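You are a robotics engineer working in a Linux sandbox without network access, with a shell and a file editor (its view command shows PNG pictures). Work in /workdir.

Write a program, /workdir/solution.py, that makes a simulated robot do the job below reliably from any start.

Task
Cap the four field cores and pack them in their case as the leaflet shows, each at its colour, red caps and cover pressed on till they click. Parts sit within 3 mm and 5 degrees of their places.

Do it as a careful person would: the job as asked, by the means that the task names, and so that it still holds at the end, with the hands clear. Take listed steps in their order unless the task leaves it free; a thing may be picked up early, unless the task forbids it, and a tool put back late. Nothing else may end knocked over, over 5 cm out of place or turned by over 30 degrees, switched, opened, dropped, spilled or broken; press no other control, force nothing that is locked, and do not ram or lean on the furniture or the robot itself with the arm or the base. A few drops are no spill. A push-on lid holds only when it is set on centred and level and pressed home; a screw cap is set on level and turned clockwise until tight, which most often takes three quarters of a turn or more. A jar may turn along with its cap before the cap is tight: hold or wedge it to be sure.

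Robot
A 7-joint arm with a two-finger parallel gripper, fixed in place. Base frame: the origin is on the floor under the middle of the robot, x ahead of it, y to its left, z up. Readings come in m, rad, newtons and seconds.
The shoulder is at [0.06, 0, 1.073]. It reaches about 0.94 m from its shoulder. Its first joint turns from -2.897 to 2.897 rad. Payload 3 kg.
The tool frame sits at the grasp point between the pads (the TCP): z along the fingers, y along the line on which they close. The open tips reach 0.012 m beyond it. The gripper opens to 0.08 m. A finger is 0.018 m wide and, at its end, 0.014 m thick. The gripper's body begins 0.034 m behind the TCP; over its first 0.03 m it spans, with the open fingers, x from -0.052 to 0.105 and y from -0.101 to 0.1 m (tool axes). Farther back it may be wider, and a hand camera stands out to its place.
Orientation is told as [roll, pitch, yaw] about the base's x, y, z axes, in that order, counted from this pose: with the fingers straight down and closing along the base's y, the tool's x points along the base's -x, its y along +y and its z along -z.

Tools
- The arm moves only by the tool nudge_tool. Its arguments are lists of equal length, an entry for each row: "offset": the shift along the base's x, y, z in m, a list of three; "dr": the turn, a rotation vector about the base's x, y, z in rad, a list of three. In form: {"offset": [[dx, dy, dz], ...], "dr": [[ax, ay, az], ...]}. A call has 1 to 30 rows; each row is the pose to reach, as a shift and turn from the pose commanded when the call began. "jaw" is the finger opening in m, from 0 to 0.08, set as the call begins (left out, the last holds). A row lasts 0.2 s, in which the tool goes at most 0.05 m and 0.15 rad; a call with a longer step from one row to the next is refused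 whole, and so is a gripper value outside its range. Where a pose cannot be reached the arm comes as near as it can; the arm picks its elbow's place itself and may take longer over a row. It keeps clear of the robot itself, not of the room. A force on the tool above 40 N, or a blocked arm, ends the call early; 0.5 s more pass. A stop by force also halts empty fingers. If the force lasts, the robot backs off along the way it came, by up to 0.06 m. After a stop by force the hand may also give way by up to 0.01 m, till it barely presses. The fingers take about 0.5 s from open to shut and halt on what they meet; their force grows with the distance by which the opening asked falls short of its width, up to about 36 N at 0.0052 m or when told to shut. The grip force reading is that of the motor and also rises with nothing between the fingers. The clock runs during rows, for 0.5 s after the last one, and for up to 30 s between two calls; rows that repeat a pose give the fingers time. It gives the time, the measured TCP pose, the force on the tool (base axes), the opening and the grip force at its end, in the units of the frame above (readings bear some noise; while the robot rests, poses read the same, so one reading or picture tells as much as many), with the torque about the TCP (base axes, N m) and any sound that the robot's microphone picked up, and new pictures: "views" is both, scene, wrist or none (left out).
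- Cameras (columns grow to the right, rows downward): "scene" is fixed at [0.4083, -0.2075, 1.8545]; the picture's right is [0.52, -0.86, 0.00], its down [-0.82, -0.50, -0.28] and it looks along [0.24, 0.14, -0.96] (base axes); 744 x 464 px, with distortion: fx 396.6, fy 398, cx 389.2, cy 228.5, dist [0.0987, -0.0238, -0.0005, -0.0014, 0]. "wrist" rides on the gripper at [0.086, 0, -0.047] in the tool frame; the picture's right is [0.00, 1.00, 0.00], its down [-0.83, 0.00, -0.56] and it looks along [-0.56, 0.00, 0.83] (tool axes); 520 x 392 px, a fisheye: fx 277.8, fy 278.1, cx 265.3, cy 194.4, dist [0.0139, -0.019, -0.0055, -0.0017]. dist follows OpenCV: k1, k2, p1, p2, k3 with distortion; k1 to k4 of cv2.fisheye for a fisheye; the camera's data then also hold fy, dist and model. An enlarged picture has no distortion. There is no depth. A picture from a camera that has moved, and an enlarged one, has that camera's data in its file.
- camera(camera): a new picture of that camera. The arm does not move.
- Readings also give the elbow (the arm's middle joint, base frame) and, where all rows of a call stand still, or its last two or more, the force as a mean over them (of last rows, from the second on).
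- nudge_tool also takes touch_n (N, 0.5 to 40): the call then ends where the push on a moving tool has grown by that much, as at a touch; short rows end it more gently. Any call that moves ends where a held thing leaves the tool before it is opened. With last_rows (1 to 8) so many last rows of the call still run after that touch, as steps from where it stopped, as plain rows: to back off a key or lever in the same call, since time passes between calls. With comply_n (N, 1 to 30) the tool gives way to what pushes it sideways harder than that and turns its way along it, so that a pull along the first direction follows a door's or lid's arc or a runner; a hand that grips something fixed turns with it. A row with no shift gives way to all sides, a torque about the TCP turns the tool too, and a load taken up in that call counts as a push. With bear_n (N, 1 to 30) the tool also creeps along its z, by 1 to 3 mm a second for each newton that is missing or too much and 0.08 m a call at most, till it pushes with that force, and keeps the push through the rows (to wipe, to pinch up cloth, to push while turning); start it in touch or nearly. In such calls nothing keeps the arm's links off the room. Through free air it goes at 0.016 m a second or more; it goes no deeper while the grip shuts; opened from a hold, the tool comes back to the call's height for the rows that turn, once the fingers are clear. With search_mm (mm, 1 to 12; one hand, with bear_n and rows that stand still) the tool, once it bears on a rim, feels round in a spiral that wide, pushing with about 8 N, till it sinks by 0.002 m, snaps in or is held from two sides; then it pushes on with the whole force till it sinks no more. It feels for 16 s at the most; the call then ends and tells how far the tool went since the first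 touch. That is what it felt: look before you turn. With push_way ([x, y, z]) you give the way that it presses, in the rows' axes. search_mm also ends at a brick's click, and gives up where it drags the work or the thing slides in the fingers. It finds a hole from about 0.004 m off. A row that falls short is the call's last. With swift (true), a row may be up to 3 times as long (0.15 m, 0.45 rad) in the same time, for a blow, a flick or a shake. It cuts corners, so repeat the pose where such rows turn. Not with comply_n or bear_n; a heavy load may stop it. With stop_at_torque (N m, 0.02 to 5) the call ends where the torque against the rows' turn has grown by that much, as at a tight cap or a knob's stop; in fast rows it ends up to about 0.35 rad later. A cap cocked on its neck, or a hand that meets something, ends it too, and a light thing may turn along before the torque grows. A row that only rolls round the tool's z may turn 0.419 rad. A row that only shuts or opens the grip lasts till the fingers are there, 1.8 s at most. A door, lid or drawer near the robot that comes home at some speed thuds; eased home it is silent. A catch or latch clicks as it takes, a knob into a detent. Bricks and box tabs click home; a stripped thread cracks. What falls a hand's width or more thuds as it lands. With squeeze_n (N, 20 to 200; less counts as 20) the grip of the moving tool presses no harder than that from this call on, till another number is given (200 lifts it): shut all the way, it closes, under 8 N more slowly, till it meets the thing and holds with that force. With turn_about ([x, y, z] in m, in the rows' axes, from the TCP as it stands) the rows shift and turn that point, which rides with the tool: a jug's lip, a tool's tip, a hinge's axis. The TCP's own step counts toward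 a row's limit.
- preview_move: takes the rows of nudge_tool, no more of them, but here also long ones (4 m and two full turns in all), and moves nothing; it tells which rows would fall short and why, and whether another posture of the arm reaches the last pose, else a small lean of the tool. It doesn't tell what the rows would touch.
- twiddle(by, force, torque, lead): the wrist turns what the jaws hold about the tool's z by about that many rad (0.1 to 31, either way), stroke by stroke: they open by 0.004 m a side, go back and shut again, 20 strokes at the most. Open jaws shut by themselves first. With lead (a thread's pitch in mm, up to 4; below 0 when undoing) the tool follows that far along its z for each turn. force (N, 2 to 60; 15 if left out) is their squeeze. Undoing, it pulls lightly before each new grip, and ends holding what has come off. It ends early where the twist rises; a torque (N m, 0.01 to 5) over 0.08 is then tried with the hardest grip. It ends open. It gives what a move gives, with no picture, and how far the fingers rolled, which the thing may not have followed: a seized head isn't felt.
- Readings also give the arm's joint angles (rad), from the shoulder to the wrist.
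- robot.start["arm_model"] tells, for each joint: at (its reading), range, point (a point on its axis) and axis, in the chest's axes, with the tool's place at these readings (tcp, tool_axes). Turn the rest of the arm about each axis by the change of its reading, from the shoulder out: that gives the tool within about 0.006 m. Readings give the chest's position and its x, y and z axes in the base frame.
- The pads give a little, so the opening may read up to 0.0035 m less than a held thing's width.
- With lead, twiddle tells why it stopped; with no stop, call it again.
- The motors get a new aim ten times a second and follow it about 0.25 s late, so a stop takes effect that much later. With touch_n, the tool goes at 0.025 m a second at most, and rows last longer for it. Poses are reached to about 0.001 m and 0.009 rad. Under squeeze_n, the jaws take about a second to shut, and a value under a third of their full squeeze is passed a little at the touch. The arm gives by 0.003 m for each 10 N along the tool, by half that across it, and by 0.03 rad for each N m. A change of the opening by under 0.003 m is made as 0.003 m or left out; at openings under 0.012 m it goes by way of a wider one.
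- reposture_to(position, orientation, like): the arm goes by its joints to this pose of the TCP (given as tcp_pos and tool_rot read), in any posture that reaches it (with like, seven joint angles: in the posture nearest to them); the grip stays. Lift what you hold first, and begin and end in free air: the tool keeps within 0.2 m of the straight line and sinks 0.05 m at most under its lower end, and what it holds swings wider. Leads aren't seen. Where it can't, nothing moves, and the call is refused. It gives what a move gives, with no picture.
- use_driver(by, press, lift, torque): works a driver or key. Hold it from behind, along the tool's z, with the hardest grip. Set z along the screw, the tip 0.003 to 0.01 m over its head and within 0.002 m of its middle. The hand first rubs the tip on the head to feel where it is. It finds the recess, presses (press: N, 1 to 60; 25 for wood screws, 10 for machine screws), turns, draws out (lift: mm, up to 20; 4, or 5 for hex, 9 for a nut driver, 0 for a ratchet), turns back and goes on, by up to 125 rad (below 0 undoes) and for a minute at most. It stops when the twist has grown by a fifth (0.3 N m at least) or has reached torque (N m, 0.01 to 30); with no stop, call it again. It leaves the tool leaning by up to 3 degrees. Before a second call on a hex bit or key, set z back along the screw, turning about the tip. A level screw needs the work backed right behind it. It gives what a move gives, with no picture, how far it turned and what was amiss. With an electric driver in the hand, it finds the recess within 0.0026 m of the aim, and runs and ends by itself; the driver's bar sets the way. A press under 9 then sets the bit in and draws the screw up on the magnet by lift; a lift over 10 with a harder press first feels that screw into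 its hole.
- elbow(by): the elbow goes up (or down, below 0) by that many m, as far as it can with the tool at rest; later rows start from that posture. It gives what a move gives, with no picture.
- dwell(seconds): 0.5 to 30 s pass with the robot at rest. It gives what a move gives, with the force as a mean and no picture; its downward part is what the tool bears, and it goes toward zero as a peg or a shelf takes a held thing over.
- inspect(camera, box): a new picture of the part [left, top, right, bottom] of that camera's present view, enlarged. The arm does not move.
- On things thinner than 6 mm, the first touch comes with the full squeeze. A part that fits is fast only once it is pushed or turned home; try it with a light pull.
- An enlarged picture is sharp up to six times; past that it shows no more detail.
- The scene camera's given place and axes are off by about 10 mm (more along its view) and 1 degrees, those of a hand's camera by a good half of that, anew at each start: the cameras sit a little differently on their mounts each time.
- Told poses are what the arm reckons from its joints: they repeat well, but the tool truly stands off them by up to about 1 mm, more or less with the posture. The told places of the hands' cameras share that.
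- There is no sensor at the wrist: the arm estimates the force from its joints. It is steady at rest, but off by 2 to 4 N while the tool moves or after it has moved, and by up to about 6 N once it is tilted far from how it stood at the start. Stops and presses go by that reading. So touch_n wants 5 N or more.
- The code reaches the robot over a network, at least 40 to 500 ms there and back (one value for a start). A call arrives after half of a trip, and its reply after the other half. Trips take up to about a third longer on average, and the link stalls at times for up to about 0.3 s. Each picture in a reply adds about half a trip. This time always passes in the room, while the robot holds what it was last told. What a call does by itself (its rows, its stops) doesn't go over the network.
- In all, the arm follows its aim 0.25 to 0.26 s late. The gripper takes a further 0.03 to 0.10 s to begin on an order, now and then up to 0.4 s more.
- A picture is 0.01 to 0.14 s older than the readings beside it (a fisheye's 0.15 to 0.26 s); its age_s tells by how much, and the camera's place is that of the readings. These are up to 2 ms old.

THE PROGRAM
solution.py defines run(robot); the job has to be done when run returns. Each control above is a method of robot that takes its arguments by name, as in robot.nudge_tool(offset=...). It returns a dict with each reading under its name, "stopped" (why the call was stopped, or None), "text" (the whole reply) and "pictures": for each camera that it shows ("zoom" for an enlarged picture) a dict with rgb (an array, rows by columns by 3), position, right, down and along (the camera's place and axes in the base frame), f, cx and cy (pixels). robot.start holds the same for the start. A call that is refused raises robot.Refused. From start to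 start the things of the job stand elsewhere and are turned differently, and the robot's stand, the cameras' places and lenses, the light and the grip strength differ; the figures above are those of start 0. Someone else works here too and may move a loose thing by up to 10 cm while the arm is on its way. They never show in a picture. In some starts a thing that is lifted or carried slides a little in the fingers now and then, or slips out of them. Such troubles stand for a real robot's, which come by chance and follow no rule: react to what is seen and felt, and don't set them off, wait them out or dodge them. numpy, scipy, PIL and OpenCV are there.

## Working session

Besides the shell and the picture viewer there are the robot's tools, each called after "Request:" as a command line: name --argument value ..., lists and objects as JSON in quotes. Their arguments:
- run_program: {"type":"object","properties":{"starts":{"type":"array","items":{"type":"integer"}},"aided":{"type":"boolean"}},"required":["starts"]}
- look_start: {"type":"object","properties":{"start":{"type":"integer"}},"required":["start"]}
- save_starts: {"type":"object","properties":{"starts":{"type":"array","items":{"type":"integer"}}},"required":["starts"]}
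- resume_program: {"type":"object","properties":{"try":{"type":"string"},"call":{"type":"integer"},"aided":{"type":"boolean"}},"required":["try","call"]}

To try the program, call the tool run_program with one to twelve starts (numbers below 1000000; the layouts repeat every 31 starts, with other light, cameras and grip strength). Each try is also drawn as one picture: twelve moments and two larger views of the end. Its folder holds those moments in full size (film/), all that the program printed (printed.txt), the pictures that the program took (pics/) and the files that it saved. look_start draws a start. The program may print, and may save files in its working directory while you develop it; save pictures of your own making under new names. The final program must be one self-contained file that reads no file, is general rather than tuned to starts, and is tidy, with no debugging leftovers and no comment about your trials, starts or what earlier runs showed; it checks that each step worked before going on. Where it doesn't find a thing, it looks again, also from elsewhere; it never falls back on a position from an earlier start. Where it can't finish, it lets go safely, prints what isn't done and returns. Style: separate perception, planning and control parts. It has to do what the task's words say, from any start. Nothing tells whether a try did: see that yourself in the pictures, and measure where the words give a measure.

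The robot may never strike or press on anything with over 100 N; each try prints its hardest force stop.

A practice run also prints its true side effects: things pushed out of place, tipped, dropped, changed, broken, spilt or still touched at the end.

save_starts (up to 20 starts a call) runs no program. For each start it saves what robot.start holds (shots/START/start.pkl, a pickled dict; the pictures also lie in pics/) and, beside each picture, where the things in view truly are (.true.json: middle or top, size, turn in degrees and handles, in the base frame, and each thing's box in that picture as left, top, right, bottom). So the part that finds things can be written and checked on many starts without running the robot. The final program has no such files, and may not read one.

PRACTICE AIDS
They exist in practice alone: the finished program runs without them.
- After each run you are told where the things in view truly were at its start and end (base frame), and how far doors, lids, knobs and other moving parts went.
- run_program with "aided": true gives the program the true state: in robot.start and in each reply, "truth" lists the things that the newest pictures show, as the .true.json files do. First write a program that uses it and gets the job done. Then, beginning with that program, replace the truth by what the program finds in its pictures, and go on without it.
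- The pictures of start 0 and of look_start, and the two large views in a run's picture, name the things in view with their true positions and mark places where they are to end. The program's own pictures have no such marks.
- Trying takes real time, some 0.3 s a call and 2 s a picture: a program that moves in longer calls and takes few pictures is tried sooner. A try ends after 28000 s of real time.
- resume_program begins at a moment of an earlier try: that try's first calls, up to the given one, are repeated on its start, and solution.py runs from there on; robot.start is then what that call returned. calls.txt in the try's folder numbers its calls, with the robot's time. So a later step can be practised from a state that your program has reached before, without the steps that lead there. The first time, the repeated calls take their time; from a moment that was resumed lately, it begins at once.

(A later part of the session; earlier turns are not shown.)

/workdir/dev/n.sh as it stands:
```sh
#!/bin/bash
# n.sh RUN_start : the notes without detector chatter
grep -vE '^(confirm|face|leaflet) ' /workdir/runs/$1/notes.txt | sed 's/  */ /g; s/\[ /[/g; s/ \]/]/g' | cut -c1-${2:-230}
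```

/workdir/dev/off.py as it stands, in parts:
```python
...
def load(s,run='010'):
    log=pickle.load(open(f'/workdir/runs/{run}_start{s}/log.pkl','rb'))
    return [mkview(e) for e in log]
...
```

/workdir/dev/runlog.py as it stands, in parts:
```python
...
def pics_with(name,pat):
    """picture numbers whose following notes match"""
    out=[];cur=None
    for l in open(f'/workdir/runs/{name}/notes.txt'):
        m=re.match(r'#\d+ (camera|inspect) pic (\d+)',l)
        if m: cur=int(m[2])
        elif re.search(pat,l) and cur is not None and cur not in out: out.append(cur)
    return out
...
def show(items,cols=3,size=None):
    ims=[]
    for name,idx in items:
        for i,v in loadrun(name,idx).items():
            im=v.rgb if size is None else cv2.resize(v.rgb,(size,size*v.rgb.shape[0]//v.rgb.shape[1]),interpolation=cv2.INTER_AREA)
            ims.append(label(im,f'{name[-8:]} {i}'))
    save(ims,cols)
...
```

Request:
run_program --starts '[19,33,39,36,34,35,37,38]' --aided true

```text
start 19: the program ran to its end; ended at 567 s after 318 calls; force stops 0; side effects: none; picture: runs/014_start19/film.png
truly, at the start (base frame, m): foot cap middle [0.51, 0.271, 0.748], turned -50.0 degrees; field core middle [0.405, 0.284, 0.765], turned -124.0 degrees; foot cap middle [0.516, 0.393, 0.748], turned 75.0 degrees; field core middle [0.435, -0.146, 0.765], turned -55.0 degrees; foot cap middle [0.61, 0.292, 0.748], turned -160.0 degrees; field core middle [0.446, -0.241, 0.765], turned -149.0 degrees; foot cap middle [0.719, 0.414, 0.748], turned 153.0 degrees; field core middle [0.436, 0.17, 0.765], turned -107.0 degrees; top cap middle [0.547, -0.189, 0.746], turned -4.0 degrees; top cap middle [0.481, -0.337, 0.746], turned 8.0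 degrees; top cap middle [0.682, -0.225, 0.746], turned -5.0 degrees; top cap middle [0.666, -0.377, 0.746], turned 142.0 degrees; case cover middle [0.689, 0.049, 0.786], turned -90.0 degrees; core case middle [0.549, 0.03, 0.752], turned -90.0 degrees
truly, at the end (base frame, m): foot cap middle [0.556, -0.085, 0.764], turned -163.0 degrees; field core middle [0.555, 0.144, 0.784], turned -89.0 degrees; foot cap middle [0.555, -0.009, 0.764], turned 66.0 degrees; field core middle [0.555, 0.066, 0.784], turned -88.0 degrees; foot cap middle [0.555, 0.067, 0.764], turned -152.0 degrees; field core middle [0.555, -0.009, 0.784], turned -90.0 degrees; foot cap middle [0.555, 0.144, 0.764], turned 153.0 degrees; field core middle [0.556, -0.085, 0.784], turned -90.0 degrees; top cap middle [0.556, -0.085, 0.806], turned -4.0 degrees; top cap middle [0.555, -0.009, 0.806], turned 8.0 degrees; top cap middle [0.555, 0.066, 0.806], turned -5.0 degrees; top cap middle [0.555, 0.144, 0.806], turned 142.0 degrees; case cover middle [0.585, 0.343, 0.786], turned 140.0 degrees; core case middle [0.549, 0.03, 0.752], turned -90.0 degrees; leaflet middle [0.869, 0.038, 0.873], turned -84.0 degrees
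Trying again: the case is not where it was.
Trying again: the case is not to be seen.
Trying again: the case is not to be seen.
Trying again: the case is not to be seen.
Trying again: the case is not to be seen.
Trying again: the case is not to be seen.
Trying again: the case is not to be seen.
Trying again: the case is not to be seen.
Stopped: a cover could not be put in its place. Not done: cover.

start 33: the program ran to its end; ended at 660 s after 322 calls; force stops 0; side effects: none; picture: runs/014_start33/film.png
truly, at the start (base frame, m): foot cap middle [0.305, 0.44, 0.748], turned 2.0 degrees; field core middle [0.189, 0.431, 0.765], turned -144.0 degrees; foot cap middle [0.262, 0.673, 0.748], turned -168.0 degrees; field core middle [0.466, 0.124, 0.765], turned -175.0 degrees; foot cap middle [0.443, 0.538, 0.748], turned 131.0 degrees; field core middle [0.597, 0.032, 0.765], turned 172.0 degrees; foot cap middle [0.36, 0.609, 0.748], turned -27.0 degrees; field core middle [0.269, 0.331, 0.765], turned -20.0 degrees; top cap middle [0.691, 0.09, 0.746], turned 115.0 degrees; top cap middle [0.74, -0.03, 0.746], turned -64.0 degrees; top cap middle [0.756, 0.203, 0.746], turned 15.0 degrees; top cap middle [0.843, 0.148, 0.746], turned 153.0 degrees; case cover middle [0.608, 0.368, 0.786], turned -45.0 degrees; core case middle [0.508, 0.268, 0.752], turned -45.0 degrees
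truly, at the end (base frame, m): foot cap middle [0.593, 0.191, 0.764], turned -80.0 degrees; field core middle [0.433, 0.352, 0.784], turned -48.0 degrees; foot cap middle [0.433, 0.352, 0.764], turned -169.0 degrees; field core middle [0.487, 0.298, 0.784], turned -47.0 degrees; foot cap middle [0.541, 0.245, 0.764], turned -61.0 degrees; field core middle [0.541, 0.244, 0.784], turned -44.0 degrees; foot cap middle [0.486, 0.298, 0.764], turned -35.0 degrees; field core middle [0.594, 0.191, 0.784], turned -44.0 degrees; top cap middle [0.594, 0.191, 0.806], turned 120.0 degrees; top cap middle [0.541, 0.244, 0.806], turned -62.0 degrees; top cap middle [0.487, 0.298, 0.806], turned 12.0 degrees; top cap middle [0.433, 0.352, 0.806], turned 127.0 degrees; case cover middle [0.303, 0.499, 0.786], turned -175.0 degrees; core case middle [0.509, 0.268, 0.752], turned -45.0 degrees; leaflet middle [0.691, 0.515, 0.873], turned -46.0 degrees
Trying again: a foot cap is not where it was.
Trying again: the case is not where it was.
Trying again: the case is not to be seen.
Trying again: the case is not to be seen.
Trying again: the case is not to be seen.
Trying again: the case is not to be seen.
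Trying again: the case is not to be seen.
Trying again: the case is not to be seen.
Trying again: the case is not to be seen.
Stopped: a cover could not be put in its place. Not done: cover.

start 39: the program ran to its end; ended at 697 s after 369 calls; force stops 0; side effects: none; picture: runs/014_start39/film.png
truly, at the start (base frame, m): foot cap middle [0.259, 0.474, 0.748], turned -52.0 degrees; field core middle [0.071, 0.557, 0.765], turned 20.0 degrees; foot cap middle [0.178, 0.582, 0.748], turned 169.0 degrees; field core middle [0.466, 0.155, 0.765], turned 123.0 degrees; foot cap middle [0.373, 0.668, 0.748], turned 49.0 degrees; field core middle [0.598, 0.007, 0.765], turned -94.0 degrees; foot cap middle [0.316, 0.733, 0.748], turned 129.0 degrees; field core middle [0.214, 0.38, 0.765], turned 27.0 degrees; top cap middle [0.589, 0.169, 0.746], turned 69.0 degrees; top cap middle [0.669, 0.105, 0.746], turned 46.0 degrees; top cap middle [0.726, 0.281, 0.746], turned 46.0 degrees; top cap middle [0.78, 0.201, 0.746], turned 131.0 degrees; case cover middle [0.501, 0.477, 0.786], turned -47.0 degrees; core case middle [0.438, 0.339, 0.752], turned -45.0 degrees; leaflet middle [0.743, 0.533, 0.873], turned -36.0 degrees
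truly, at the end (base frame, m): foot cap middle [0.527, 0.262, 0.764], turned -27.0 degrees; field core middle [0.365, 0.422, 0.784], turned -44.0 degrees; foot cap middle [0.472, 0.316, 0.764], turned 162.0 degrees; field core middle [0.42, 0.368, 0.784], turned -44.0 degrees; foot cap middle [0.419, 0.369, 0.764], turned -135.0 degrees; field core middle [0.472, 0.316, 0.784], turned -45.0 degrees; foot cap middle [0.365, 0.423, 0.764], turned 128.0 degrees; field core middle [0.527, 0.263, 0.784], turned -43.0 degrees; top cap middle [0.527, 0.263, 0.806], turned 71.0 degrees; top cap middle [0.472, 0.316, 0.806], turned 46.0 degrees; top cap middle [0.42, 0.368, 0.806], turned 47.0 degrees; top cap middle [0.365, 0.422, 0.806], turned 131.0 degrees; case cover middle [0.31, 0.585, 0.786], turned -175.0 degrees; core case middle [0.441, 0.339, 0.752], turned -45.0 degrees
Trying again: a core has moved.
Trying again: a core is not where it was.
Trying again: the case is not where it was.
Trying again: the case is not to be seen.
Trying again: the case is not to be seen.
Trying again: the case is not to be seen.
Trying again: the case is not to be seen.
Trying again: the case is not to be seen.
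Trying again: the case is not to be seen.
Trying again: the case is not to be seen.
Stopped: a cover could not be put in its place. Not done: cover.

start 36: the program ran to its end; ended at 789 s after 358 calls; force stops 0; side effects: none; picture: runs/014_start36/film.png
truly, at the start (base frame, m): foot cap middle [0.203, 0.577, 0.748], turned -65.0 degrees; field core middle [0.033, 0.65, 0.765], turned -26.0 degrees; foot cap middle [0.173, 0.676, 0.748], turned -41.0 degrees; field core middle [0.423, 0.246, 0.765], turned -103.0 degrees; foot cap middle [0.325, 0.781, 0.748], turned 36.0 degrees; field core middle [0.515, 0.156, 0.765], turned -140.0 degrees; foot cap middle [0.078, 0.762, 0.748], turned 149.0 degrees; field core middle [0.172, 0.487, 0.765], turned 46.0 degrees; top cap middle [0.541, 0.269, 0.746], turned 66.0 degrees; top cap middle [0.63, 0.17, 0.746], turned 32.0 degrees; top cap middle [0.63, 0.433, 0.746], turned 36.0 degrees; top cap middle [0.738, 0.332, 0.746], turned 65.0 degrees; case cover middle [0.455, 0.605, 0.786], turned -40.0 degrees; core case middle [0.402, 0.445, 0.752], turned -45.0 degrees
truly, at the end (base frame, m): foot cap middle [0.488, 0.368, 0.764], turned -43.0 degrees; field core middle [0.327, 0.529, 0.784], turned -44.0 degrees; foot cap middle [0.435, 0.422, 0.764], turned -48.0 degrees; field core middle [0.381, 0.477, 0.784], turned -47.0 degrees; foot cap middle [0.327, 0.529, 0.764], turned -15.0 degrees; field core middle [0.435, 0.422, 0.784], turned -46.0 degrees; foot cap middle [0.38, 0.477, 0.764], turned 165.0 degrees; field core middle [0.489, 0.368, 0.784], turned -46.0 degrees; top cap middle [0.489, 0.368, 0.806], turned 97.0 degrees; top cap middle [0.435, 0.422, 0.806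], turned 32.0 degrees; top cap middle [0.381, 0.477, 0.806], turned 88.0 degrees; top cap middle [0.327, 0.529, 0.806], turned 57.0 degrees; case cover middle [0.298, 0.696, 0.786], turned -175.0 degrees; core case middle [0.403, 0.445, 0.752], turned -45.0 degrees; leaflet middle [0.707, 0.655, 0.873], turned -42.0 degrees
Trying again: the fingers met something over a cover.
Trying again: a cover is not where it was.
Trying again: a cover is not where it was.
Trying again: the case is not where it was.
Trying again: the case is not to be seen.
Trying again: the case is not to be seen.
Trying again: the case is not to be seen.
Trying again: the case is not to be seen.
Trying again: the case is not to be seen.
Trying again: the case is not to be seen.
Stopped: a cover could not be put in its place. Not done: cover.

start 34: the program ran to its end; ended at 856 s after 368 calls; force stops 0; side effects: none; picture: runs/014_start34/film.png
truly, at the start (base frame, m): foot cap middle [0.301, 0.607, 0.748], turned 146.0 degrees; field core middle [0.141, 0.57, 0.765], turned -161.0 degrees; foot cap middle [0.095, 0.676, 0.748], turned -32.0 degrees; field core middle [0.465, 0.284, 0.765], turned 162.0 degrees; foot cap middle [0.435, 0.726, 0.748], turned 149.0 degrees; field core middle [0.609, 0.119, 0.765], turned -103.0 degrees; foot cap middle [0.275, 0.718, 0.748], turned -2.0 degrees; field core middle [0.284, 0.449, 0.765], turned -149.0 degrees; top cap middle [0.635, 0.289, 0.746], turned 47.0 degrees; top cap middle [0.729, 0.189, 0.746], turned -142.0 degrees; top cap middle [0.75, 0.318, 0.746], turned 24.0 degrees; top cap middle [0.853, 0.356, 0.746], turned 10.0 degrees; case cover middle [0.606, 0.516, 0.786], turned -42.0 degrees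; core case middle [0.473, 0.445, 0.752], turned -45.0 degrees
truly, at the end (base frame, m): foot cap middle [0.559, 0.368, 0.764], turned 93.0 degrees; field core middle [0.397, 0.529, 0.784], turned -43.0 degrees; foot cap middle [0.505, 0.422, 0.764], turned -48.0 degrees; field core middle [0.452, 0.476, 0.784], turned -44.0 degrees; foot cap middle [0.397, 0.53, 0.764], turned -51.0 degrees; field core middle [0.505, 0.421, 0.784], turned -46.0 degrees; foot cap middle [0.451, 0.476, 0.764], turned -2.0 degrees; field core middle [0.56, 0.368, 0.784], turned -47.0 degrees; top cap middle [0.56, 0.368, 0.806], turned 69.0 degrees; top cap middle [0.505, 0.421, 0.806], turned -145.0 degrees; top cap middle [0.452, 0.476, 0.806], turned 24.0 degrees; top cap middle [0.397, 0.529, 0.806], turned -130.0 degrees; case cover middle [0.351, 0.694, 0.786], turned -175.0 degrees; core case middle [0.473, 0.445, 0.752], turned -45.0 degrees; leaflet middle [0.695, 0.732, 0.873], turned -52.0 degrees
Trying again: a core has moved.
Trying again: a core is not where it was.
Trying again: the case is not where it was.
Trying again: the case is not to be seen.
Trying again: the case is not to be seen.
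Trying again: the case is not to be seen.
Trying again: the case is not to be seen.
Trying again: the case is not to be seen.
Trying again: the case is not to be seen.
Trying again: the case is not to be seen.
Stopped: a cover could not be put in its place. Not done: cover.

start 35: the program ran to its end; ended at 822 s after 357 calls; force stops 1, the hardest at 40 N; side effects: none; picture: runs/014_start35/film.png
truly, at the start (base frame, m): foot cap middle [0.338, 0.417, 0.748], turned -54.0 degrees; field core middle [0.177, 0.594, 0.765], turned -36.0 degrees; foot cap middle [0.242, 0.649, 0.748], turned -32.0 degrees; field core middle [0.614, 0.182, 0.765], turned 70.0 degrees; foot cap middle [0.392, 0.625, 0.748], turned -18.0 degrees; field core middle [0.676, 0.088, 0.765], turned 99.0 degrees; foot cap middle [0.284, 0.752, 0.748], turned 133.0 degrees; field core middle [0.26, 0.496, 0.765], turned -6.0 degrees; top cap middle [0.711, 0.204, 0.746], turned 53.0 degrees; top cap middle [0.778, 0.059, 0.746], turned 20.0 degrees; top cap middle [0.72, 0.313, 0.746], turned -130.0 degrees; top cap middle [0.865, 0.212, 0.746], turned 80.0 degrees; case cover middle [0.621, 0.521, 0.786], turned -43.0 degrees; core case middle [0.508, 0.409, 0.752], turned -45.0 degrees
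truly, at the end (base frame, m): foot cap middle [0.594, 0.334, 0.764], turned -113.0 degrees; field core middle [0.435, 0.497, 0.784], turned -43.0 degrees; foot cap middle [0.541, 0.388, 0.764], turned 19.0 degrees; field core middle [0.488, 0.442, 0.784], turned -46.0 degrees; foot cap middle [0.487, 0.443, 0.764], turned -11.0 degrees; field core middle [0.541, 0.389, 0.784], turned -48.0 degrees; foot cap middle [0.434, 0.497, 0.764], turned 125.0 degrees; field core middle [0.595, 0.333, 0.784], turned -47.0 degrees; top cap middle [0.595, 0.333, 0.806], turned 54.0 degrees; top cap middle [0.541, 0.389, 0.806], turned 16.0 degrees; top cap middle [0.488, 0.442, 0.806], turned -138.0 degrees; top cap middle [0.435, 0.497, 0.806], turned 30.0 degrees; case cover middle [0.398, 0.657, 0.786], turned -175.0 degrees; core case middle [0.509, 0.411, 0.752], turned -46.0 degrees
Trying again: the case is not where it was.
Trying again: the case is not to be seen.
Trying again: the case is not to be seen.
Trying again: the case is not to be seen.
Trying again: the case is not to be seen.
Trying again: the case is not to be seen.
Trying again: the case is not to be seen.
Trying again: the case is not to be seen.
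Stopped: a cover could not be put in its place. Not done: cover.

start 37: the program ran to its end; ended at 800 s after 413 calls; force stops 0; side effects: none; picture: runs/014_start37/film.png
truly, at the start (base frame, m): foot cap middle [0.279, 0.664, 0.748], turned -30.0 degrees; field core middle [0.112, 0.651, 0.765], turned 43.0 degrees; foot cap middle [0.198, 0.705, 0.748], turned 44.0 degrees; field core middle [0.537, 0.214, 0.765], turned -18.0 degrees; foot cap middle [0.434, 0.712, 0.748], turned -4.0 degrees; field core middle [0.639, 0.143, 0.765], turned 139.0 degrees; foot cap middle [0.26, 0.8, 0.748], turned 40.0 degrees; field core middle [0.198, 0.561, 0.765], turned 44.0 degrees; top cap middle [0.622, 0.263, 0.746], turned 52.0 degrees; top cap middle [0.735, 0.081, 0.746], turned 142.0 degrees; top cap middle [0.732, 0.28, 0.746], turned -177.0 degrees; top cap middle [0.878, 0.317, 0.746], turned -139.0 degrees; case cover middle [0.597, 0.524, 0.786], turned -50.0 degrees; core case middle [0.473, 0.445, 0.752], turned -45.0 degrees
truly, at the end (base frame, m): foot cap middle [0.453, 0.475, 0.764], turned -37.0 degrees; field core middle [0.398, 0.528, 0.784], turned -33.0 degrees; foot cap middle [0.559, 0.368, 0.764], turned -22.0 degrees; field core middle [0.453, 0.475, 0.784], turned -33.0 degrees; foot cap middle [0.506, 0.421, 0.764], turned 141.0 degrees; field core middle [0.507, 0.421, 0.784], turned -46.0 degrees; foot cap middle [0.398, 0.528, 0.764], turned 100.0 degrees; field core middle [0.559, 0.368, 0.784], turned -42.0 degrees; top cap middle [0.559, 0.368, 0.806], turned 60.0 degrees; top cap middle [0.507, 0.421, 0.806], turned 135.0 degrees; top cap middle [0.453, 0.475, 0.806], turned -166.0 degrees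; top cap middle [0.398, 0.528, 0.806], turned 172.0 degrees; case cover middle [0.308, 0.692, 0.786], turned -175.0 degrees; core case middle [0.474, 0.444, 0.752], turned -45.0 degrees
Trying again: a foot cap slipped out of the fingers.
Trying again: a core slipped out of the fingers.
A core may not sit right.
Trying again: the case is not where it was.
Trying again: the case is not to be seen.
Trying again: the case is not to be seen.
Trying again: the case is not to be seen.
Trying again: the case is not to be seen.
Trying again: the case is not to be seen.
Trying again: the case is not to be seen.
Trying again: the case is not to be seen.
Stopped: a cover could not be put in its place. Not done: cover.

start 38: the program ran to its end; ended at 741 s after 353 calls; force stops 0; side effects: none; picture: runs/014_start38/film.png
truly, at the start (base frame, m): foot cap middle [0.31, 0.566, 0.748], turned -58.0 degrees; field core middle [0.156, 0.536, 0.765], turned -141.0 degrees; foot cap middle [0.208, 0.649, 0.748], turned 126.0 degrees; field core middle [0.608, 0.156, 0.765], turned 74.0 degrees; foot cap middle [0.493, 0.69, 0.748], turned -53.0 degrees; field core middle [0.684, 0.078, 0.765], turned -150.0 degrees; foot cap middle [0.369, 0.72, 0.748], turned -168.0 degrees; field core middle [0.272, 0.483, 0.765], turned -145.0 degrees; top cap middle [0.682, 0.26, 0.746], turned 52.0 degrees; top cap middle [0.741, 0.149, 0.746], turned 68.0 degrees; top cap middle [0.779, 0.284, 0.746], turned -25.0 degrees; top cap middle [0.84, 0.206, 0.746], turned -24.0 degrees; case cover middle [0.624, 0.521, 0.786], turned -45.0 degrees; core case middle [0.508, 0.409, 0.752], turned -45.0 degrees
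truly, at the end (base frame, m): foot cap middle [0.595, 0.332, 0.764], turned -124.0 degrees; field core middle [0.434, 0.493, 0.784], turned -42.0 degrees; foot cap middle [0.541, 0.387, 0.764], turned 138.0 degrees; field core middle [0.487, 0.438, 0.784], turned -34.0 degrees; foot cap middle [0.434, 0.493, 0.764], turned 82.0 degrees; field core middle [0.541, 0.387, 0.784], turned -48.0 degrees; foot cap middle [0.487, 0.439, 0.764], turned -159.0 degrees; field core middle [0.595, 0.332, 0.784], turned -42.0 degrees; top cap middle [0.595, 0.332, 0.806], turned 55.0 degrees; top cap middle [0.541, 0.387, 0.806], turned 65.0 degrees; top cap middle [0.487, 0.438, 0.806], turned -33.0 degrees; top cap middle [0.434, 0.493, 0.806], turned -59.0 degrees; case cover middle [0.371, 0.646, 0.786], turned -175.0 degrees; core case middle [0.51, 0.409, 0.752], turned -45.0 degrees; leaflet middle [0.723, 0.713, 0.873], turned -45.0 degrees
A core may not sit right.
Trying again: the case is not where it was.
Trying again: the case is not to be seen.
Trying again: the case is not to be seen.
Trying again: the case is not to be seen.
Trying again: the case is not to be seen.
Trying again: the case is not to be seen.
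Trying again: the case is not to be seen.
Trying again: the case is not to be seen.
Stopped: a cover could not be put in its place. Not done: cover.
```

```bash
cd /workdir; dev/n.sh 014_start19 130 | grep -A12 'held cover' | head -24; cd dev; python3 -c "
from runlog import *
items=[]
for s in (19,33,38):
    n=f'014_start{s}'; p=pics_with(n,'^held cover')[0]; items.append((n,[p-1,p,p+1]))
show(items,3,500)
"
```

```text
held cover [0.0007 0.0002 -0.0011] 0.0014 0.931 58
case [-0.0003 -0. 0.0003] 0.0003 0.4537 108
SETBACK the case is not where it was
route 0.02 1.1037 2
#269 t456 10 {} -> [0.5547 0.0304 1.1035] [0.002 0. 1.567] w 0.0158 F [-0. 1. -2.] 
#270 t461 21 {} -> [0.6286 0.0306 1.1035] [-0.005 0.269 0.007] w 0.0158 F [2. -0. -4.] 
#271 camera pic 68 
case [0. 0. 0.] 0. 0. 0
route 0.02 1.1037 2
#272 t465 11 {} -> [0.5441 -0.0125 1.1037] [-0.002 0.269 0.696] w 0.0158 F [1. 1. -3.] 
#273 camera pic 69 
case [0. 0. 0.] 0. 0. 0
route 0.02 1.1037 2
```

View /tmp/m.png

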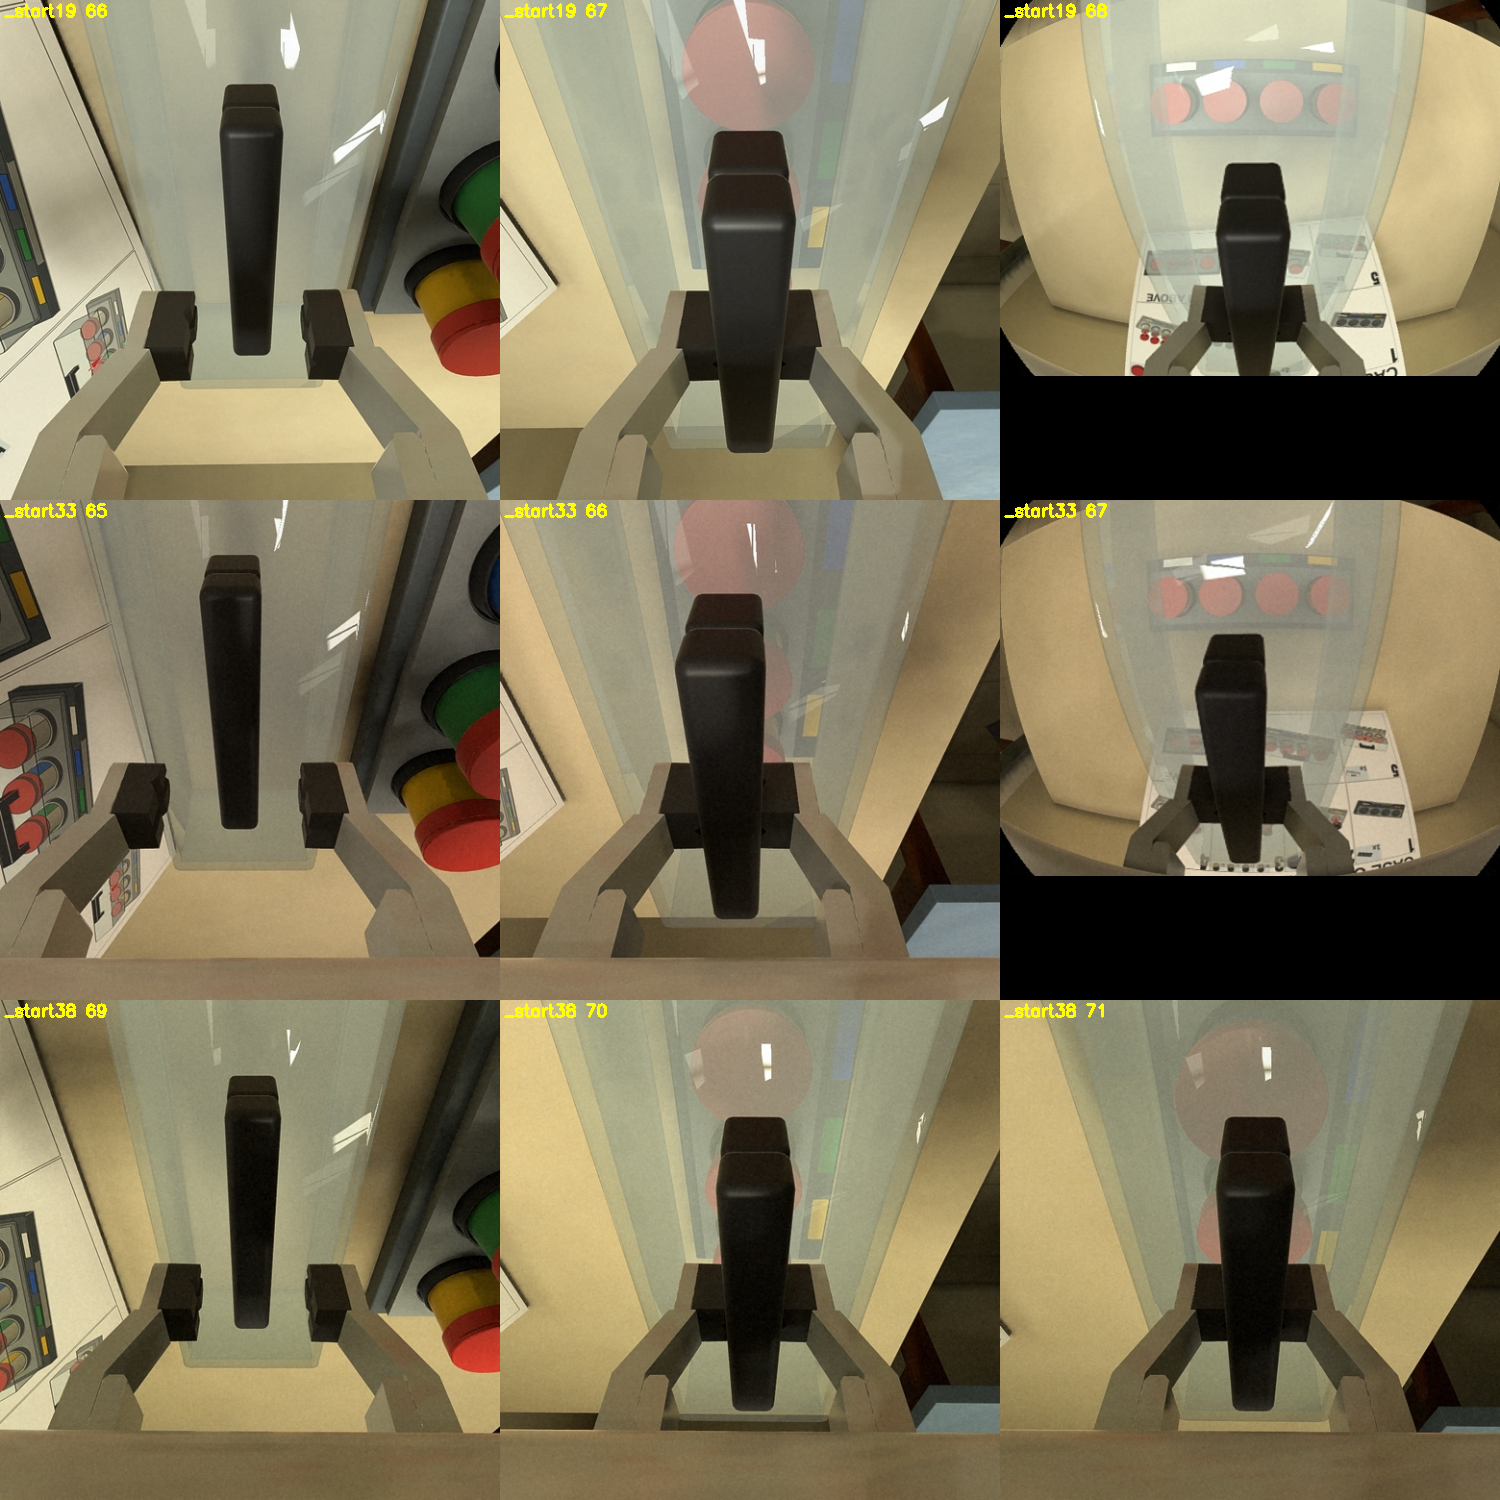

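```bash
cd /workdir; cat > dev/tr.py <<'EOF'
import pickle,sys,numpy as np
log=pickle.load(open(f'/workdir/runs/{sys.argv[1]}/log.pkl','rb')); name=sys.argv[2]
for i in range(int(sys.argv[3]),int(sys.argv[4])+1):
    e=log[i]; h=e['hand'][0]
    T=sorted([t for t in e['truth'] or [] if name in t['name']],key=lambda t:np.linalg.norm(np.array(t['centre'])-h))[:int(sys.argv[5]) if len(sys.argv)>5 else 1]
    print(i,np.round(h,4),[(t['centre'],t['yaw'],t['tilt']) for t in T])
EOF
dev/n.sh 014_start38 130 | grep -E '^(label|held core|below foot|seated core|touch|search|loose core|wide|took)|pic' | awk '/^label/{f=1} f' | head -75 | sed 's/inspect //; s/camera //' | tr '\n' ';' | sed 's/;#/\n#/g'
```

```text
label [0.271 0.483 0.7654] None 2.618 False
#111 pic 28 ;label [0.2716 0.4823 0.7654] 3 2.1642 True
#114 pic 29 
#116 pic 30 ;loose core [0.0006 0.0005 0.] 0.6646 164;took [-0.0003 -0.0001 0.0131] 0.053
#122 pic 31 ;held core [0.0014 0.0001 -0.0005] 0.0258 0.7863 117;below foot cap [-0.0001 0.0005 0.] 0. 0.8636 66;touch [0.0005 0.0007 0.0124 -0.0033 -0.0048 0.0026] [-0.7 -1.4 0.9];search [-0.0006 0.0001 -0.0005 0.0053 0.0263 0.0035] [-1.44 -1.31 3.92]
#129 pic 32 ;seated core [0.0015 -0.0003 0.0005] 0.0237 0.9268 164;label [0.6835 0.0771 0.7654] 2 2.0944 True
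#132 pic 33 
#134 pic 34 ;loose core [0.0002 0.0002 -0.] 0.5915 164;took [-0.0002 0.0001 0.0132] 0.053
#140 pic 35 ;held core [0.0014 0.0003 0.] 0.0292 0.8291 117;below foot cap [-0.0007 -0.0003 0.] 0. 0.679 81
#142 pic 36 ;held core [-0.0001 -0.0002 -0.0002] 0.0018 0.8276 116;below foot cap [0.0001 0.0001 0.] 0. 0.8226 62;touch [0.0002 0.0001 0.0001 0.0028 0.0047 0.0009] [-0.6 -2.8 2.8]
#148 pic 37 ;seated core [0.0016 -0.0004 0.0002] 0.0205 0.9573 164;label [0.607 0.1561 0.7654] 1 -0. False
#151 pic 38 ;label [0.6071 0.1557 0.7654] 1 -0.2618 True
#154 pic 39 
#156 pic 40 ;loose core [-0.0001 -0.0003 0.] 0.6768 164;took [0.0004 0.0007 0.0133] 0.053
#162 pic 41 ;held core [-0. 0.0007 0.0003] 0.0143 0.887 115;below foot cap [-0.0011 -0. -0.] 0. 0.6582 79
#164 pic 42 ;held core [0. 0.0001 -0.0005] 0.0053 0.8421 114;below foot cap [-0.0006 0.0006 0.] 0. 0.6825 63;touch [0.0001 0.0004 -0.0004 -0.0005 0.0043 0.0014] [0.6 -3.1 0.3]
#170 pic 43 ;seated core [0.0002 -0.0004 0.0002] 0.0212 0.8598 164;label [0.1563 0.5354 0.7654] 0 2.6529 False
#173 pic 44 ;label [0.1563 0.5354 0.7654] 0 2.2166 True
#176 pic 45 
#178 pic 46 ;loose core [-0.0001 0.0004 0.] 0.5854 164;took [-0. -0.0005 0.0133] 0.053
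#183 pic 47 ;wide [0.0016 0. 0.0003] 0.0253 0.8644 118;held core [0.0016 0.0006 -0.] 0.0439 0.7436 117;below foot cap [-0.0004 -0.0003 0.] 0. 0.7229 83
#185 pic 48 ;held core [-0.0001 0.0007 0.0001] 0.0065 0.7881 118;below foot cap [-0.0003 -0.0003 0.] 0. 0.625 64;touch [0.0004 0.0005 0.0007 0.0006 0.0017 -0.0012] [0. -1.7 3.5]
#191 pic 49 ;seated core [0.0022 0.0009 0.002] 0.022 0.878 164
#194 pic 50 
#196 pic 51 ;took [-0.0003 0.0006 0.0079] 0.0577
#201 pic 52 ;touch [0.0007 -0.0003 0.0016 -0.0019 -0.0027 0.0014] [-1.2 -0.3 5.6]
#212 pic 53 
#215 pic 54 
#217 pic 55 ;took [-0.0003 0.0007 0.0083] 0.0581
#223 pic 56 ;touch [0.0005 0.0006 0.0018 0.0021 -0.0011 -0.0003] [-1.3 -1.8 5.9]
#234 pic 57 
#237 pic 58 
#239 pic 59 ;
```

```bash
cd /workdir; dev/n.sh 014_start37 130 | grep -B7 -A12 'slipped' | grep -v '^route\|^grasp' | cut -c1-130
```

```text
#28 t66 4 {'jaw': 0.0, 'squeeze_n': 24} -> [0.2779 0.6631 0.7592] [-0.002 0.002 -2.705] w 0.0574 F [0. -0. 1.] 
took [-0.0001 -0.0001 0.0106] 0.0574
best seat a foot cap [0.5571 0.3677 0.7752 0.0001 -0.0028 2.3997] 0.0025
#29 t67 4 {} -> [0.2773 0.6632 0.8246] [-0.002 0.002 -2.707] w 0.0574 F [0. -1. 0.] 
#30 t70 19 {} -> [0.3737 0.5615 0.8254] [0.002 0. -3.11] w 0.0171 F [1. -0. 0.] stopped in row 8: the held thing left the tool; th
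#31 t72 4 {'jaw': 0.08} -> [0.3735 0.5616 0.8254] [0.002 0. -3.108] w 0.0798 F [1. 0. 0.] 
SETBACK a foot cap slipped out of the fingers
#32 t74 9 {} -> [0.1966 0.7044 0.8252] [0.004 -0.002 -2.702] w 0.0798 F [2. -1. 1.] 
#33 t75 2 {} -> [0.1965 0.7043 0.8221] [0.004 -0.002 -2.702] w 0.0798 F [2. -1. 1.] 
#34 camera pic 12 
case [0. 0. 0.] 0. 0. 0
#35 t78 3 {'jaw': 0.0748} -> [0.1967 0.7041 0.7907] [0.004 -0.002 -2.702] w 0.0749 F [3. -1. -1.] 
#36 inspect pic 13 
loose foot cap [-0.0005 -0.0004 0.] 0.9886 88
#37 t80 9 {'touch_n': 7} -> [0.1966 0.704 0.7588] [0.004 -0.002 -2.702] w 0.0749 F [1. -1. 0.] 
--
#198 t385 10 {'touch_n': 7} -> [0.1117 0.6509 0.7788] [0.002 0.002 -2.422] w 0.0689 F [2. -0. 0.] 
#199 t386 4 {'jaw': 0.0, 'squeeze_n': 36} -> [0.1112 0.6504 0.7787] [0.002 0.002 -2.422] w 0.0532 F [2. -0. -0.] 
took [-0. -0.0001 0.0131] 0.0532
best seat a core [0.3956 0.529 0.7977 -0.0028 -0. 2.3596] 0.008
#200 t388 5 {} -> [0.1111 0.6503 0.8602] [0.002 0.004 -2.422] w 0. F [2. -2. -0.] stopped in row 5: the held thing left the tool; 
#201 t390 4 {'jaw': 0.08} -> [0.111 0.6502 0.8604] [0.002 0.004 -2.422] w 0.0798 F [2. -2. -0.] 
SETBACK a core slipped out of the fingers
#202 t392 10 {} -> [0.1109 0.6499 1.1055] [0.002 0.004 -2.422] w 0.0798 F [1. -1. 0.] 
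#203 t398 28 {} -> [0.1865 0.5945 1.105] [0.004 0.269 1.69] w 0.0798 F [1. -2. 0.] 
#204 camera pic 50 
case [0.0001 0.0003 -0.0002] 0.0001 1. 141
#205 t402 14 {} -> [0.4986 0.4102 1.1043] [0.003 0.269 1.491] w 0.0798 F [-1. -1. -0.] 
#206 camera pic 51 
case [0.0004 0.0006 -0.0002] 0.0006 0.985 200
#207 t406 14 {} -> [0.6692 0.0871 1.1048] [-0.002 0.274 1.286] w 0.0798 F [0. 0. -2.] 
#208 camera pic 52 
```

```bash
cd /workdir; python3 dev/tr.py 014_start38 core 29 49; echo; python3 dev/tr.py 014_start37 foot 12 12 4;  python3 dev/tr.py 014_start37 foot 15 16 4; dev/n.sh 014_start37 130 | grep -E '^(label|held core|seated core|search|loose core|wide)|pic' | awk '/^label/{f=1} f' | head -62 | sed 's/inspect //; s/camera //' | tr '\n' ';' | sed 's/;#/\n#/g' | grep ';.'
```

```text
29 [0.2716 0.4824 0.8556] [([0.272, 0.483, 0.765], -145.0, 0)]
30 [0.271  0.483  0.8104] [([0.272, 0.483, 0.765], -145.0, 0)]
31 [0.5919 0.332  0.8335] [([0.592, 0.332, 0.82], -43.0, 0)]
32 [0.5934 0.3323 0.8625] [([0.593, 0.333, 0.784], -43.0, 0)]
33 [0.6835 0.0771 0.8552] [([0.684, 0.078, 0.765], -150.0, 0)]
34 [0.6825 0.0776 0.8102] [([0.684, 0.078, 0.765], -150.0, 0)]
35 [0.5387 0.3869 0.8592] [([0.539, 0.387, 0.846], -45.0, 0)]
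36 [0.5387 0.3858 0.8343] [([0.539, 0.386, 0.821], -45.0, 2)]
37 [0.5395 0.3855 0.8622] [([0.54, 0.386, 0.784], -45.0, 0)]
38 [0.652  0.1561 0.878 ] [([0.608, 0.156, 0.765], 74.0, 0)]
39 [0.6076 0.1559 0.8557] [([0.608, 0.156, 0.765], 74.0, 0)]
40 [0.6065 0.156  0.81  ] [([0.608, 0.156, 0.765], 74.0, 0)]
41 [0.4852 0.4407 0.8601] [([0.485, 0.44, 0.847], -46.0, 1)]
42 [0.4848 0.4417 0.8337] [([0.484, 0.44, 0.82], -46.0, 1)]
43 [0.4858 0.4418 0.8618] [([0.486, 0.441, 0.784], -46.0, 0)]
44 [0.1232 0.5727 0.8777] [([0.156, 0.536, 0.765], -141.0, 0)]
45 [0.1559 0.5349 0.8556] [([0.156, 0.536, 0.765], -141.0, 0)]
46 [0.1561 0.5356 0.8103] [([0.156, 0.536, 0.765], -141.0, 0)]
47 [0.431  0.495  0.8594] [([0.431, 0.495, 0.846], -43.0, 0)]
48 [0.4321 0.4942 0.8336] [([0.432, 0.494, 0.82], -43.0, 2)]
49 [0.4322 0.4941 0.8618] [([0.433, 0.494, 0.784], -43.0, 0)]

12 [0.1965 0.7043 0.8221] [([0.198, 0.705, 0.748], 44.0, 0), ([0.26, 0.8, 0.748], 40.0, 0), ([0.338, 0.602, 0.748], -45.0, 0), ([0.434, 0.712, 0.748], -4.0, 0)]
15 [0.5573 0.3692 0.8427] [([0.559, 0.368, 0.764], -24.0, 0), ([0.338, 0.602, 0.748], -45.0, 0), ([0.434, 0.712, 0.748], -4.0, 0), ([0.26, 0.8, 0.748], 40.0, 0)]
16 [0.4327 0.7105 0.8185] [([0.434, 0.712, 0.748], -4.0, 0), ([0.338, 0.602, 0.748], -45.0, 0), ([0.26, 0.8, 0.748], 40.0, 0), ([0.559, 0.368, 0.764], -24.0, 0)]
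#133 pic 33 ;loose core [0.0004 -0.0004 0.] 0.6341 164
#139 pic 34 ;held core [-0.0006 0.0014 0.] 0.0122 0.8487 119
#145 pic 35 ;seated core [0.0016 0.0008 -0.0002] 0.0174 0.939 164;label [0.6383 0.1428 0.7656] 2 0.7679 False
#148 pic 36 ;label [0.6385 0.1424 0.7656] 2 0.8727 True
#155 pic 38 ;loose core [0.0006 0.0006 -0.] 0.6341 164
#162 pic 39 ;held core [0.001 0.0014 -0.0001] 0.0078 0.8833 120
#164 pic 40 ;held core [0.0001 -0.0001 -0.0001] 0.005 0.875 120
#170 pic 41 ;seated core [0.0014 0.0004 -0.0004] 0.0108 0.9085 164;label [0.5361 0.2134 0.7656] 1 -2.3387 False
#173 pic 42 ;label [0.5363 0.2136 0.7656] 1 -1.85 True
#178 pic 44 ;loose core [0. 0.0005 0.] 0.6768 164
#184 pic 45 ;held core [0.0003 0.0013 0.] 0.0097 0.825 120
#186 pic 46 ;held core [-0.0001 0.0001 -0.0003] 0.0043 0.8833 120
#192 pic 47 ;seated core [0.0003 0. -0.0004] 0.0091 0.9024 164;label [0.1107 0.6514 0.7656] 0 -0.8552 True
#197 pic 49 ;loose core [-0.0006 -0.0004 0.] 0.6037 164
#208 pic 52 ;label [0.1298 0.6154 0.7656] None 0.3491 False
#211 pic 53 ;label [0.1295 0.6151 0.7656] 0 -0.9076 False
#213 pic 54 ;label [0.1298 0.6153 0.7656] 0 -0.7679 True
#218 pic 56 ;loose core [-0.0003 -0. -0.] 0.5976 164
#223 pic 57 ;wide [-0.0003 0.0016 -0.0001] 0.0082 0.7417 120;held core [-0.0003 0.0016 -0.0001] 0.0082 0.7417 120
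#225 pic 58 ;held core [0.0003 -0.0008 0.] 0.0022 0.875 120
#231 pic 59 ;seated core [0.0026 -0. 0.0018] 0.0186 0.8232 164
#243 pic 63 ;search [-0.0031 0.0015 -0.0017 -0.0081 -0.0111 0.0253] [0.2 -0.61 7.68]
```

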